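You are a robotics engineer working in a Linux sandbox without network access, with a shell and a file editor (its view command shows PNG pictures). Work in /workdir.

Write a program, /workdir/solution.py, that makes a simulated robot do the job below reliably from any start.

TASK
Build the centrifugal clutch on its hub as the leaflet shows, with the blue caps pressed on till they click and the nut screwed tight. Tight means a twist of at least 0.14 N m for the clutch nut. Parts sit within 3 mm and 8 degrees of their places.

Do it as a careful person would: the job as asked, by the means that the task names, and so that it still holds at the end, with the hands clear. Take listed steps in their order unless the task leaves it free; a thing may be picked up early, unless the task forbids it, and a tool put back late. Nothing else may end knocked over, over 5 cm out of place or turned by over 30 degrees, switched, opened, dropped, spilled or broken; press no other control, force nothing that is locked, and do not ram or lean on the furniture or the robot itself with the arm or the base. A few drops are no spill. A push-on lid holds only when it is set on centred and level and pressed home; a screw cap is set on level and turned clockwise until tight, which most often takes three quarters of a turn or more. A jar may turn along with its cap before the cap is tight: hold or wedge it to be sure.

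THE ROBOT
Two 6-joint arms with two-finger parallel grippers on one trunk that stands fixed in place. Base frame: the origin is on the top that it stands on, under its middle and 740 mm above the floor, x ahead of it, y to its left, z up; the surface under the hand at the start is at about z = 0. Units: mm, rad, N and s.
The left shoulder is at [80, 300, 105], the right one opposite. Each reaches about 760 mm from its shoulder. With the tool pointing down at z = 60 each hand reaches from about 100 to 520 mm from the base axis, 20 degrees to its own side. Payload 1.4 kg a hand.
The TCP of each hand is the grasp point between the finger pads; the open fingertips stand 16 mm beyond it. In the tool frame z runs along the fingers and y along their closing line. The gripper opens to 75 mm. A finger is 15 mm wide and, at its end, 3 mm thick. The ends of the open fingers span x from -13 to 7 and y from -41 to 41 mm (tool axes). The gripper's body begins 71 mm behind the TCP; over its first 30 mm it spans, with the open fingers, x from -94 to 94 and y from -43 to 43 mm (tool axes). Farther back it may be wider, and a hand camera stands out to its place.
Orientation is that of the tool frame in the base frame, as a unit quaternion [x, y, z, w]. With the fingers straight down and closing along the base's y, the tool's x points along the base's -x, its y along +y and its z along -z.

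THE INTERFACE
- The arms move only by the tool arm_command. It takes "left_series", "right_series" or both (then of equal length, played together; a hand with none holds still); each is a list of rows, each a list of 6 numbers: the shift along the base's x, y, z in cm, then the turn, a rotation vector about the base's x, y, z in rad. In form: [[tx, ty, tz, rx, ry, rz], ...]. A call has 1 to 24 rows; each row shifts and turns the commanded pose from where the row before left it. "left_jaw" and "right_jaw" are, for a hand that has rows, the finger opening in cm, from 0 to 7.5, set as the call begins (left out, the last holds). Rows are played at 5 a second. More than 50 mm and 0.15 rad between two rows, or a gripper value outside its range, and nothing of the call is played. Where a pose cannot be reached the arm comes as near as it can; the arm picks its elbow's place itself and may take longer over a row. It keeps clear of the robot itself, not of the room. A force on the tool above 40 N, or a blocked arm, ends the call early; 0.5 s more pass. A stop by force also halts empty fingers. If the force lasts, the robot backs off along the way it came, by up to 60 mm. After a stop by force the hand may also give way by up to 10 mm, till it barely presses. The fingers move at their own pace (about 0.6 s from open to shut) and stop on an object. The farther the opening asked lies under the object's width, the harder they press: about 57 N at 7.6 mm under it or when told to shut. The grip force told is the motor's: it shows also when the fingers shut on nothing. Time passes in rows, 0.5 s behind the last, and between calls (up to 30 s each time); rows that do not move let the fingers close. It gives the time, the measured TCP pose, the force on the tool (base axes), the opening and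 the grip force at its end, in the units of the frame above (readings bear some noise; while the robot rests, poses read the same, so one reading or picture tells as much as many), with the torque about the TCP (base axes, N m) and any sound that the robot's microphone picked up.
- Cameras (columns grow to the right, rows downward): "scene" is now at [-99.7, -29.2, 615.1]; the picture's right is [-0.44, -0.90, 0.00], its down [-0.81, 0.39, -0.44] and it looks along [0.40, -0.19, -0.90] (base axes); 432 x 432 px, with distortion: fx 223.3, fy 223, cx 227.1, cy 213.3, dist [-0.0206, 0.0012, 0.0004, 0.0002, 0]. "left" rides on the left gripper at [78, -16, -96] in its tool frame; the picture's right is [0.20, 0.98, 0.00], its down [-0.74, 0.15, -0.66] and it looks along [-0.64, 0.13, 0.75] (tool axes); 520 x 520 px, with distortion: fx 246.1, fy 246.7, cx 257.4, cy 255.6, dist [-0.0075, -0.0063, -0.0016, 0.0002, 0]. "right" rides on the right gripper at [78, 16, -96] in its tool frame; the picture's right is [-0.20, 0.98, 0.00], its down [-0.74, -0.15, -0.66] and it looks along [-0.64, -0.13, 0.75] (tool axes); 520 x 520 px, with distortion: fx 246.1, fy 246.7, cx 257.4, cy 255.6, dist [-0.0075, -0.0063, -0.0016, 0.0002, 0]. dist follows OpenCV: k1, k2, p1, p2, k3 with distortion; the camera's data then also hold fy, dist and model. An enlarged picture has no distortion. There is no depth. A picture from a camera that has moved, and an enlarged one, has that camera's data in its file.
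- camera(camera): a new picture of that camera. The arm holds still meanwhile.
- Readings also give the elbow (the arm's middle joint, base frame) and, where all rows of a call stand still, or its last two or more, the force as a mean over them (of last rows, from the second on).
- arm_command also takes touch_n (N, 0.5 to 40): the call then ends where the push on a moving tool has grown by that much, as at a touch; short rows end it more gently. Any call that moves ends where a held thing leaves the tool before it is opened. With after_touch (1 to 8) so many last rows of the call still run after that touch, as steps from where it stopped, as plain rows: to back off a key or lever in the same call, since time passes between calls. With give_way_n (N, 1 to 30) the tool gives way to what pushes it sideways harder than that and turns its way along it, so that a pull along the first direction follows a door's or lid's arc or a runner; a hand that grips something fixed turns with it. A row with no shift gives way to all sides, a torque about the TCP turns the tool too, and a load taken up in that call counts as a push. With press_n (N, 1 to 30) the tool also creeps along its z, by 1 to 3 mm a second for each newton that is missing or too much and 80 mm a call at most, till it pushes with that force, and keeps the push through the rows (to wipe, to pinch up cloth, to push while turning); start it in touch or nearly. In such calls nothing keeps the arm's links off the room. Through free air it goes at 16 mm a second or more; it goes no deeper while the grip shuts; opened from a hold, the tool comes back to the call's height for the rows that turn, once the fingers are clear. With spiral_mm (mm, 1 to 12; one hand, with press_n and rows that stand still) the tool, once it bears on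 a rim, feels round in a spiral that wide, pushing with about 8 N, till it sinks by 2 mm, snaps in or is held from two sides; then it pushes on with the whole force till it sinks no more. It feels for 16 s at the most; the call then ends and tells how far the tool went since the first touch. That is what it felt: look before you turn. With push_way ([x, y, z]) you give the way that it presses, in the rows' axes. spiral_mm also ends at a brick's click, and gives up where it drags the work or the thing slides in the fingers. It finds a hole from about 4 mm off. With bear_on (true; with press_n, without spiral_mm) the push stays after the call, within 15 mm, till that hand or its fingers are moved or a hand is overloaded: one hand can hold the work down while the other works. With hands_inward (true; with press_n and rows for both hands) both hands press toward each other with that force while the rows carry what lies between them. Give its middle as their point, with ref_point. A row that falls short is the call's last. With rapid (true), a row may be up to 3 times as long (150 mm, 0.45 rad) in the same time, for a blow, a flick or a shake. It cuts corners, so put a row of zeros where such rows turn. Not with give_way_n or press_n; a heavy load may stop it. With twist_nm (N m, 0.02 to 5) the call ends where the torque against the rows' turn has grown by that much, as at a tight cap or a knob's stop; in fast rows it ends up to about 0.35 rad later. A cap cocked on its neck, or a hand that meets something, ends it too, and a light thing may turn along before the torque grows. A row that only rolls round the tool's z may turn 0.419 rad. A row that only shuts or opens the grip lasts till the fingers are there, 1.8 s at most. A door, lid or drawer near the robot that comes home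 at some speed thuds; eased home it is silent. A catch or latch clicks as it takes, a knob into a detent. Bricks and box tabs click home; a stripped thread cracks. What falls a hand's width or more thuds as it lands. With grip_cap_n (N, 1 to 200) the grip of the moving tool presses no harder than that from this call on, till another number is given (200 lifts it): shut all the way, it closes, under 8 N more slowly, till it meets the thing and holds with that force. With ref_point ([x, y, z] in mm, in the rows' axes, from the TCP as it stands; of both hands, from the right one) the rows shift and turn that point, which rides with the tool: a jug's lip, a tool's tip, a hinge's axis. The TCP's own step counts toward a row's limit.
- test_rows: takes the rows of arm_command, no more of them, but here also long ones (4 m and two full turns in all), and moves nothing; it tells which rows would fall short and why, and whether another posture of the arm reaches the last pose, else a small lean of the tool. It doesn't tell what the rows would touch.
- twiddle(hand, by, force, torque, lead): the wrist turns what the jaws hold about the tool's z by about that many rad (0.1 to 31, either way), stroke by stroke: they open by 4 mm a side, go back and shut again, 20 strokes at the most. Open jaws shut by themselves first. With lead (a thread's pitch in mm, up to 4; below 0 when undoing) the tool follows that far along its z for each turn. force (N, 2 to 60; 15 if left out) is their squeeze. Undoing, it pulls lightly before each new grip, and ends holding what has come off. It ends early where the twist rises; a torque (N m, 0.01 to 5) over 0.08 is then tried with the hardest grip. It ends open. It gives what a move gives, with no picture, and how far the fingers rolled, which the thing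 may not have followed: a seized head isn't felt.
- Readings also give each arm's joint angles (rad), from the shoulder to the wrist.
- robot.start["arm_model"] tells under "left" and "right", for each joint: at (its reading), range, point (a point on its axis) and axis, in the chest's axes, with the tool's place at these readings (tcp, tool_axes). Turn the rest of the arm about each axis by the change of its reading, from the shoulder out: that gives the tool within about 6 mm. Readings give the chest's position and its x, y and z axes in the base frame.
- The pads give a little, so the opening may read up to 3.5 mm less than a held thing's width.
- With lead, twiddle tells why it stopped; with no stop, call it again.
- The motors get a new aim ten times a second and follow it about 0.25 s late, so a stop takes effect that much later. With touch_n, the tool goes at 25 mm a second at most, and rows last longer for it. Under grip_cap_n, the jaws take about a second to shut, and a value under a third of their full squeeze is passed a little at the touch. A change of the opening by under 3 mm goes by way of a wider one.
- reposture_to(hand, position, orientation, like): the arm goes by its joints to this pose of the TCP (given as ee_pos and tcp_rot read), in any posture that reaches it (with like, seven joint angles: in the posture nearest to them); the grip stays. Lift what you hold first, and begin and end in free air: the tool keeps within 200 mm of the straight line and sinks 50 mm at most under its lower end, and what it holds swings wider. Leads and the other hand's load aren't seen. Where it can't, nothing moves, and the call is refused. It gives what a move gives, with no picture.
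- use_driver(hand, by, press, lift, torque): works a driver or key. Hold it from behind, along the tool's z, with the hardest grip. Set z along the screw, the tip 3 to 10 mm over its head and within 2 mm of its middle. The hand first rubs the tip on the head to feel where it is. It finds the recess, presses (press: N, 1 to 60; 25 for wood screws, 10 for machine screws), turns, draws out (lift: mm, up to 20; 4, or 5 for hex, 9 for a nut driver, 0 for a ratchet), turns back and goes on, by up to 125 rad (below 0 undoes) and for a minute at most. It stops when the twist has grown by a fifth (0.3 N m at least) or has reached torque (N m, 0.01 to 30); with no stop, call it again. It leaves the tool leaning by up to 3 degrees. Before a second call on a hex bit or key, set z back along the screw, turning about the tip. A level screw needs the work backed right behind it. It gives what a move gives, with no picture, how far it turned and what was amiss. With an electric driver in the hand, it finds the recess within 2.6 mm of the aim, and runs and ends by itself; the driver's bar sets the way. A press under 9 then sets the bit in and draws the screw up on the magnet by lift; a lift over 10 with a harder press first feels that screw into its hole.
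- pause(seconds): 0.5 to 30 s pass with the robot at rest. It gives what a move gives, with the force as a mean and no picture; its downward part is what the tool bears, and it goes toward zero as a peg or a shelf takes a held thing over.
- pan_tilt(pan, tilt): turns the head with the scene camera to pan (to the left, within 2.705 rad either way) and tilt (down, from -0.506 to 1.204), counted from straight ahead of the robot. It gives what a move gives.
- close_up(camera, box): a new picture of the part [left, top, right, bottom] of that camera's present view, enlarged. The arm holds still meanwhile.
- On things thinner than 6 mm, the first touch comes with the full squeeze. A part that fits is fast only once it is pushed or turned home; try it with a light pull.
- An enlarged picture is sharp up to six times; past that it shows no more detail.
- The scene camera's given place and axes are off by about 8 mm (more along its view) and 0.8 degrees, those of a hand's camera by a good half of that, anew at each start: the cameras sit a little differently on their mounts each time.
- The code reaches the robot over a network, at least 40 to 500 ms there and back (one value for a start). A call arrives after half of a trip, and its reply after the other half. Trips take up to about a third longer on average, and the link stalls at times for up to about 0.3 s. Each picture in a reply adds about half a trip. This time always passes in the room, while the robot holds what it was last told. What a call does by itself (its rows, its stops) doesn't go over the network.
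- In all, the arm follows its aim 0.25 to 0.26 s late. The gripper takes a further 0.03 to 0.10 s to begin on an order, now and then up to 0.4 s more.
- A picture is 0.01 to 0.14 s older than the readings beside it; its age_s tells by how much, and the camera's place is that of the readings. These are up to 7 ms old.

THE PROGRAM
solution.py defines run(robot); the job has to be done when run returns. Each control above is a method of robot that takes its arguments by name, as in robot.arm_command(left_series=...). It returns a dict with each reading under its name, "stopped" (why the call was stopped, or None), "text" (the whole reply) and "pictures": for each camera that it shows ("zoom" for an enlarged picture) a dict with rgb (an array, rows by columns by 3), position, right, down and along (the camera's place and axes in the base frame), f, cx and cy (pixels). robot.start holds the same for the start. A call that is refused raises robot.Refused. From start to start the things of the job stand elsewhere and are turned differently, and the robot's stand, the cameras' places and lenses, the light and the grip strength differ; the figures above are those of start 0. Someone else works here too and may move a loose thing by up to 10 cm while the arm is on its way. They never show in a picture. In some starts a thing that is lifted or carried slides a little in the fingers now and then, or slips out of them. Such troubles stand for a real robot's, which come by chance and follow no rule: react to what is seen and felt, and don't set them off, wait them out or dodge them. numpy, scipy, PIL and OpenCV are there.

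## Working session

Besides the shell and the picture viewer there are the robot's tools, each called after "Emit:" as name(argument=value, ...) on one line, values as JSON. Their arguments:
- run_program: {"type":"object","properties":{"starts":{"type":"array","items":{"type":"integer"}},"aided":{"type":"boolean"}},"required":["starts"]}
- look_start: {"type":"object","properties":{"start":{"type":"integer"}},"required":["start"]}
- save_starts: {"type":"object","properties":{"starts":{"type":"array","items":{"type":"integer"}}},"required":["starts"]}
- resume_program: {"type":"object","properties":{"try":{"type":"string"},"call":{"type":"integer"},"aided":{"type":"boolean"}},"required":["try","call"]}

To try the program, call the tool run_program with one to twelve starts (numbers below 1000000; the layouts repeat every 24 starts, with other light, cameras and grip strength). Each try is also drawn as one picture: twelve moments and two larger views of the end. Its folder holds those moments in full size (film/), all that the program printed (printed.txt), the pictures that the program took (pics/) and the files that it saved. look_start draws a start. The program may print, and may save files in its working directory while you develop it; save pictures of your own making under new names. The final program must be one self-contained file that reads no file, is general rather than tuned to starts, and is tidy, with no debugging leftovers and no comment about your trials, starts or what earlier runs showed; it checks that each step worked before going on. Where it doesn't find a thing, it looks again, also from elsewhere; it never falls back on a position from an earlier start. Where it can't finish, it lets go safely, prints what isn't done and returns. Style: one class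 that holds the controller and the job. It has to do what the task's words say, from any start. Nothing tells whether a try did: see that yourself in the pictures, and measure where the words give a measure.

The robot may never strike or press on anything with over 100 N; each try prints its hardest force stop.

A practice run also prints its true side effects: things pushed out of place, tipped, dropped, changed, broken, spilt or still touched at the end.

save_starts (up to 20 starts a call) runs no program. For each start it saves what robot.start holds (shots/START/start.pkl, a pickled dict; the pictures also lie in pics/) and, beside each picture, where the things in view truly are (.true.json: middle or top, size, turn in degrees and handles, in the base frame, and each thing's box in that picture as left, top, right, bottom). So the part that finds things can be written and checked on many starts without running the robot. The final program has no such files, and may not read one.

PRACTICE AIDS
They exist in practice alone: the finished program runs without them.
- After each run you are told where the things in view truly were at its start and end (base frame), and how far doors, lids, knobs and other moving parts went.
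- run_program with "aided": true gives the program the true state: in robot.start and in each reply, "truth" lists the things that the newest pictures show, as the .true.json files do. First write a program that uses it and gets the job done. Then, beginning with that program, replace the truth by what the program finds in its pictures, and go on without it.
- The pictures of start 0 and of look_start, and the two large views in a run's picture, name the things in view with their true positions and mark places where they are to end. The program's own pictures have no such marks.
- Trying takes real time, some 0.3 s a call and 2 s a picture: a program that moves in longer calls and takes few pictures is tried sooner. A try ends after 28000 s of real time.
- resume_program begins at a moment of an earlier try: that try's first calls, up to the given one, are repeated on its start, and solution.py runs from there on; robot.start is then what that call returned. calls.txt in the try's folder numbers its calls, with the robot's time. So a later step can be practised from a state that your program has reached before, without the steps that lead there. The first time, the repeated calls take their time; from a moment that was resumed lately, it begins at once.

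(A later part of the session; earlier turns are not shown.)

View /workdir/view/m.png

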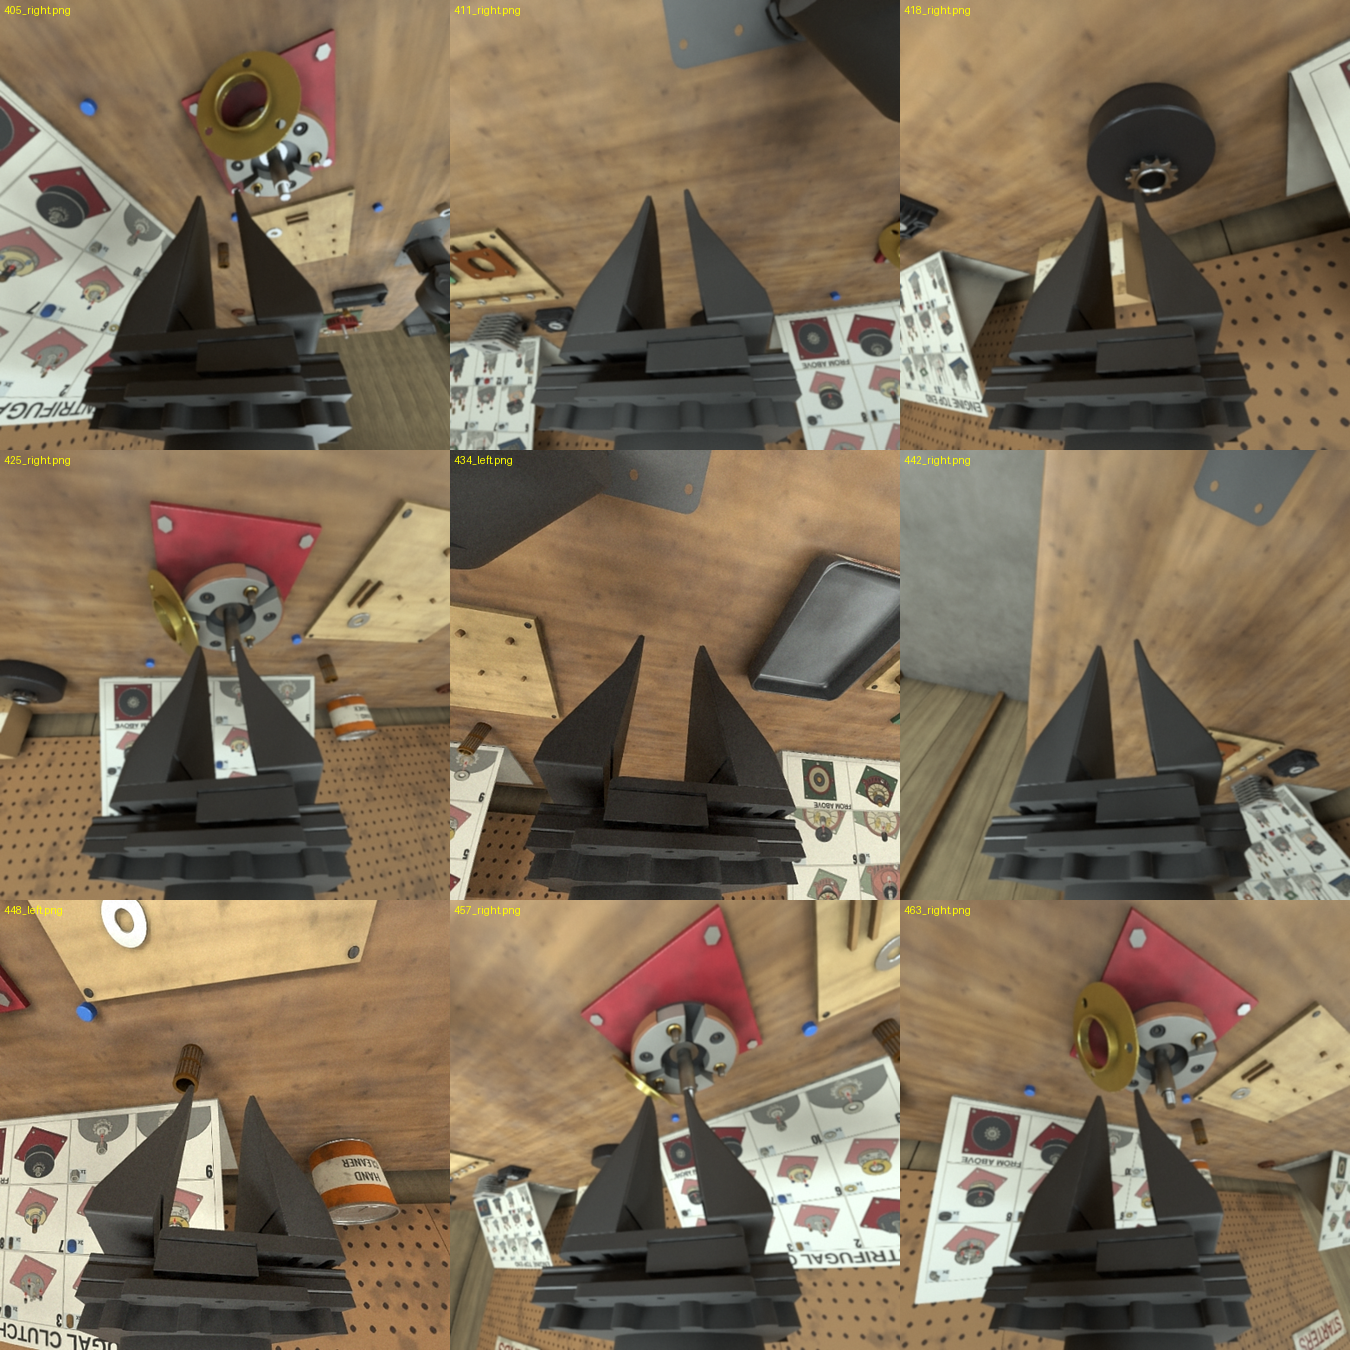

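```bash
cd /workdir && python3 tools/lg.py 060_start311 297 303 | cut -c1-330; sed -n '/^5[0-6][0-9] /p' runs/060_start290/trace.txt | grep -v -E " (lowered|load) " | cut -c1-150 | head -40; echo; sed -n '/^4[12][0-9] /p;/^43[0-9] /p;/^4[6-9][0-9] /p;/^5[0-2][0-9] /p' runs/060_start298/trace.txt | cut -c1-150 | head -70; sed -n 55,118p src/b_models.py
```

```text
297 r 24 [-114.2 -104.2    2.7] 4.0 -> [159.6, -249.8, 98.7] [ 0.58 -0.14  2.16  1.53  1.87  1.03] [-0.7, 0.4, 2.6] [-0.03, 0.0, -0.04] 40.0
298 r 4 [ -0.4   0.2 -39.2] 4.0 -> [159.6, -249.2, 59.4] [0.57 0.09 2.21 1.43 1.86 1.02] [0.4, 0.8, 0.3] [-0.02, -0.02, -0.01] 40.0
300 r 3 [ -3.3   0.4 -22.9] 0.1 -> [157.0, -249.0, 37.2] [0.58 0.13 2.27 1.33 1.85 1.02] [0.0, -0.4, 0.3] [-0.04, 0.02, 0.02] 0.0
301 r 16 [ 64.4 -35.8 -16.6]  -> [156.5, -270.5, 40.9] [0.51 0.19 2.26 1.37 1.9  0.92] [-0.1, 1.3, 0.7] [-0.04, 0.04, 0.0] 0.0
302 r 1 [ 0. -0.  0.]  -> [157.7, -269.8, 39.5] [0.51 0.19 2.26 1.36 1.9  0.92] [-0.5, 0.2, 0.3] [-0.03, 0.05, 0.01] 0.0
303 r 5 [ 1.2  0.6 28.7]  -> [160.6, -268.0, 64.4] [0.51 0.13 2.21 1.46 1.9  0.92] [0.5, -0.5, -0.8] [0.01, -0.02, 0.0] 0.0
500 lag [-1.9 1.3 -0.9 -0.1 0.3 0.2]
501 sight 1.1 0.86 0.44 [-0.4 0.2 0.3 -0.4 0.3 0.0]
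507 pressed [0.7 0.6 2.0 -0.4 0.0 -0.1] [0.4 -2.9 2.3]
508 pressed [0.8 0.5 2.3 -1.0 -0.2 -0.3] [2.0 -6.3 5.5]
509 TEXT arm_command heard: snap
509 pressed [0.9 0.5 4.0 -1.2 -0.3 -0.3] [1.8 -4.5 8.7]
510 CK t=937 clock 592.40
510 PLAN cap 2.63 2.63
512 lag [-0.2 -0.9 1.9 0.2 0.3 -0.0]
513 lag [0.6 2.7 -3.0 0.1 -0.6 0.1]
514 sight 5.1 0.76 1.00 [0.4 0.9 3.5 0.6 -0.1 0.0]
515 ends 0.76 0.53
517 sight 1.5 0.72 1.00 [-0.1 -1.2 -0.9 -0.2 0.2 -0.0]
521 pick cap [-1.2 -0.2 0.5 -0.1 0.1 -0.3]
522 grip 12.20 27.70
525 lag [2.1 1.8 2.6 -0.0 0.5 0.2]
526 sight 1.4 0.86 0.41 [0.7 0.4 -0.3 -0.2 0.0 0.0]
529 sight 0.8 0.86 0.30 [-0.0 0.2 0.3 -0.2 -0.0 -0.0]
532 settled [-0.2 0.1 -0.6 -0.0 0.0 0.2]
539 sight 0.8 0.86 0.31 [-0.1 0.2 -0.0 -0.2 0.1 0.2]
542 sight 0.7 0.86 0.28 [0.3 0.2 -0.2 -0.2 0.1 0.1]
548 settled [2.9 1.6 3.8 2.6 -2.2 -0.4]
555 sight 1.0 0.85 0.30 [-0.2 0.2 -0.1 -0.2 0.1 -0.1]
561 settled [2.6 0.3 1.3 1.1 -0.9 -0.1]
568 sight 0.9 0.84 0.29 [0.4 0.1 -0.3 -0.1 -0.0 0.0]

410 close cap 0.79 0 -> 0.95 0 0.95 1.00 1.00 0.00
410 SURVEY 5 cap 0.95h
410 PLAN cap 1.14 1.14
411 lag [0.5 -0.4 -0.5 0.2 0.9 -0.3]
412 sight 5.1 0.90 1.00 [0.1 -0.4 0.9 -0.1 -0.0 0.0]
413 ends 0.91 0.68
415 sight 1.5 0.91 1.00 [-0.0 0.1 -0.5 -0.1 0.3 0.0]
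418 pick cap [-0.2 -0.1 0.6 -0.1 -0.3 0.1]
419 grip 12.20 27.90
421 load 0.94 0.54 [0.3 0.1 0.8 0.3 -0.5 -0.0]
422 lag [-0.8 -0.1 0.5 0.2 -0.0 0.1]
423 sight 1.3 0.85 0.45 [0.3 0.7 -0.1 -0.2 0.2 0.1]
425 load 0.93 0.56 [0.3 -0.1 0.4 -0.3 0.1 0.0]
426 sight 0.8 0.88 0.30 [-0.4 -0.4 0.1 -0.2 0.3 0.1]
429 settled [-0.2 -0.2 -0.9 -0.4 0.3 0.3]
430 lowered 61.90 63.69 [0.9 -1.0 6.7] 12.20
431 lowered 61.90 63.59 [-3.1 -1.7 3.7] 12.20
432 lowered 61.90 63.73 [-0.5 -1.4 3.8] 12.20
435 load 0.91 0.56 [0.0 -0.0 0.0 -0.1 0.1 0.0]
436 sight 0.8 0.87 0.30 [-0.3 -0.7 -0.1 -0.2 0.3 -0.1]
460 lowered 61.90 65.37 [0.5 -0.6 6.7] 12.20
461 lowered 61.90 65.35 [-1.5 0.2 6.3] 12.20
462 lowered 61.90 65.18 [-1.2 1.0 7.1] 12.20
463 TROUBLE the cap does not go on
464 lag [-1.3 1.6 -1.0 -0.4 -0.6 0.0]
465 SETDOWN 0.33 0.10 [-0.1 -0.0 -1.0] [0.7 0.6 4.6]
468 lag [2.1 -0.8 4.1 -0.1 0.8 -0.0]
469 lag [-0.6 0.6 -1.3 0.0 -0.3 -0.4]
470 sight 1.6 0.81 0.46 [1.3 -0.4 -0.1 0.1 -0.2 -0.0]
471 sight 2.5 0.30 0.81 [3.1 -1.7 -1.4 0.1 0.7 0.0]
472 lag [0.9 0.2 0.8 -0.2 0.1 0.5]
488 SURVEY 5 
488 PLAN cap 1.33 1.33
489 lag [-1.0 -0.1 -2.6 0.2 -0.5 0.1]
490 sight 5.1 0.86 1.00 [-2.0 -0.7 -0.2 0.1 0.1 0.0]
491 ends 0.88 0.68
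493 sight 1.5 0.88 1.00 [0.2 -0.1 -0.1 0.0 0.3 -0.0]
496 pick cap [-0.3 0.3 0.5 0.1 -0.1 0.1]
497 grip 12.20 27.00
499 load 0.92 0.57 [0.8 0.1 0.6 0.0 -0.4 -0.0]
500 lag [-0.2 -0.5 -1.0 0.0 0.1 -0.3]
501 sight 1.4 0.86 0.45 [-0.1 0.3 0.1 0.0 0.1 0.1]
503 load 0.93 0.57 [0.2 -0.0 0.2 0.0 -0.3 -0.0]
504 sight 0.8 0.83 0.36 [-0.4 -0.0 0.0 -0.1 -0.0 0.0]
507 settled [0.5 0.4 -0.3 0.0 -0.3 -0.0]
508 lowered 61.90 59.24 [0.6 -0.5 5.0] 12.20
509 lowered 60.50 59.14 [1.1 0.3 5.2] 12.20
512 lag [0.5 -0.6 4.5 0.4 0.2 0.1]
513 sight 0.9 0.87 0.36 [-0.3 -0.2 -0.1 -0.0 0.1 0.0]
514 sight 2.5 0.89 1.00 [-0.3 0.2 2.1 -0.2 0.3 -0.0]
514 INSPECT cap [0.1 0.3 2.1] 0.41
515 lag [-1.3 0.8 -4.6 -0.4 -0.5 0.3]
516 sight 1.2 0.85 0.44 [-0.0 0.1 -0.3 -0.1 0.1 -0.1]
521 pressed [-1.9 0.5 2.3 -0.1 0.2 -0.1] [2.2 1.3 5.5]
522 pressed [-1.4 0.4 3.0 -0.0 -0.4 -0.1] [2.6 -0.6 9.1]
523 TEXT arm_command heard: snap
523 pressed [-1.4 0.0 4.3 0.1 -0.8 -0.2] [3.4 1.0 13.2]
524 CK t=894 clock 602.30
524 PLAN bearing 7.63 5.06
525 lag [2.2 -1.9 -0.8 -0.4 0.5 -0.1]
526 lag [-0.2 -0.5 -3.3 -0.0 -0.6 -0.3]
527 sight 5.2 0.84 1.00 [-1.2 1.1 -1.7 0.2 -0.4 0.0]
529 TEXT test_rows every row is in reach
    teeth = (np.arange(48) // 4 * 30 + np.tile([-11, -2, 2, 11], 12)) * DEG
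    sprocket = prism(polar(np.tile([17.95, 22.9, 22.9, 17.95], 12), teeth), 41.5, 45.5, 2.5)
    sprocket.edges = sprocket.edges[sprocket.edges[:, 2] > 45.4]
    return join(tube(55.6, 0, 31.6), rim(55.3, 0), rim(55, 32.4), sprocket,
                tube(14.55, 33, 47.6), rim(14.55, 47.6), rim(11.85, 47.6))


def turns_of(count):
    return np.array([spin(2 * np.pi * k / count) for k in range(count)])


def kind(form, radius, height, turns, grain, width, tip, grips, force, foot=(0, 0), sag=0):
    """A kind of part. It looks the same in so many turns about its axis and is searched for with
    that grain. The fingers close on that width with that force, their tips so high above its
    foot; each grip gives the place between them and the direction of the hand's camera. The arm
    may sag by so much under its weight."""
    centre = np.r_[foot, height / 2]
    return Record(form=form, radius=radius, height=height, turns=turns_of(turns), grain=grain, width=width,
                  force=force, sag=sag, foot=np.r_[foot, 0], middle=centre, span=norm(form.edges[:, :3] - centre).max(),
                  grips=[shift(0, 0, tip) @ grip for grip in grips])


ROUND, CENTRED = 36, [np.eye(4)]
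BUSH = sleeve(6.0, 16.15, 1.0, 5.19, 0.7, 4.33)
DAMPER = sleeve(6.02, 13.55, 0.85, 4.93, 1.1, 2.83)
CAP = sleeve(6.64, 10.03, 1.1, 5.66, 0, 4.45, closed=True)
WASHER = sleeve(13.97, 2.94, 0.55, 13.56, 0.2, 6.0)
BEARING = join(tube(11.43, 0, 48.1), *[rim(r, z) for r in (11.52, 8.3) for z in (0, 48.1)],
               *[rim(11.4, z) for z in (4.2, 21.9, 26.2, 43.9)])
NUT = join(prism(polar(11.07, 60 * np.arange(6) * DEG), 0, 15, 1), rim(5.25, 15), rim(5.25, 0))
SHOE_GRIPS = [spin(a * DEG) @ shift(36.9, 0, up) @ spin(b * DEG)
              for a, up in ((26, 0), (38, 0), (50, 0), (38, 3)) for b in (90, -90)]
KINDS = {
    "bush": kind(BUSH, 6, 16, ROUND, 0.4, 12, 5.5, CENTRED, 35),
    "damper": kind(DAMPER, 6, 13.6, ROUND, 0.4, 12, 4.5, CENTRED, 20),
    "shoe": kind(shoe_shape(), 14, 15.4, 1, 1.2, 29.5, 7, SHOE_GRIPS, 50, polar(34, 38 * DEG)),
    "plate": kind(plate_shape(), 47, 10.3, 3, 1.5, 48.6, 4, [spin(a * DEG) for a in range(0, 120, 15)], 45),
    "cap": kind(CAP, 6.6, 10, ROUND, 0.4, 13.2, 3.5, CENTRED, 35),
    "bearing": kind(BEARING, 11.4, 48, ROUND, 0.8, 22.8, 26, CENTRED, 35),
    "drum": kind(drum_shape(), 55.5, 47.5, 12, 1.5, 44.5, 36.5, [spin(15 * DEG)], 55, sag=18),
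    "washer": kind(WASHER, 14, 2.9, ROUND, 0.6, 28, 0.2, CENTRED, 30),
    "nut": kind(NUT, 11, 15, 6, 0.6, 19, 5, CENTRED, 45),
}
SPINDLE = spindle_shape()
HUB = join(SPINDLE, slab(*BASE))
JIG = join(HUB, slab(*BOARD))
LEAFLET = join(line([140, -210, 265], [0, -210, 3], 4), line([0, -210, 3], [0, 210, 3], 4),
               line([0, 210, 3], [140, 210, 265], 4))

# The leaflet's steps: each part's seats on the hub, the heights at which its foot meets a pin or
# a shoulder on the way down, and how far above its seat the fingers have to stop.
ON_PINS = turns_of(3)
STEPS = {name: Record(seats=seats, entries=entries, short=short) for name, seats, entries, short in [
    ("bush", ON_PINS @ shift(PIN_CIRCLE, 0, DISC_TOP), [LONG_PIN_TOP], 0),
    ("damper", ON_PINS @ spin(60 * DEG) @ shift(PIN_CIRCLE, 0, DISC_TOP), [SHORT_PIN_TOP], 0),
    ("shoe", ON_PINS @ shift(0, 0, DISC_TOP), [55.1], 8.5),
    ("plate", [shift(0, 0, 55.1)], [LONG_PIN_TOP], 0),
    ("cap", ON_PINS @ shift(PIN_CIRCLE, 0, 57.5), [LONG_PIN_TOP], 3),
    ("bearing", [shift(0, 0, 41.3)], [SHAFT_TOP, 89], 0),
    ("drum", [shift(0, 0, 41.3)], [89.4, 58], 0),
    ("washer", [shift(0, 0, 89.3)], [SHAFT_TOP], 4),
    ("nut", [shift(0, 0, 92.4)], [SHAFT_TOP], 9),
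]}
PITCH = 1.5
```

```bash
cd /workdir && ls && wc -l solution.py src/*.py && diff solution.py data/solution_v11.py && echo same
```

```text
ba0.pkl
data
pics
runs
shots
solution.py
src
start0
tools
view
  1914 solution.py
   380 src/a_geom.py
   284 src/b_models.py
   117 src/c_arm.py
   222 src/d_survey.py
   937 src/e_job.py
  3854 total
same
```

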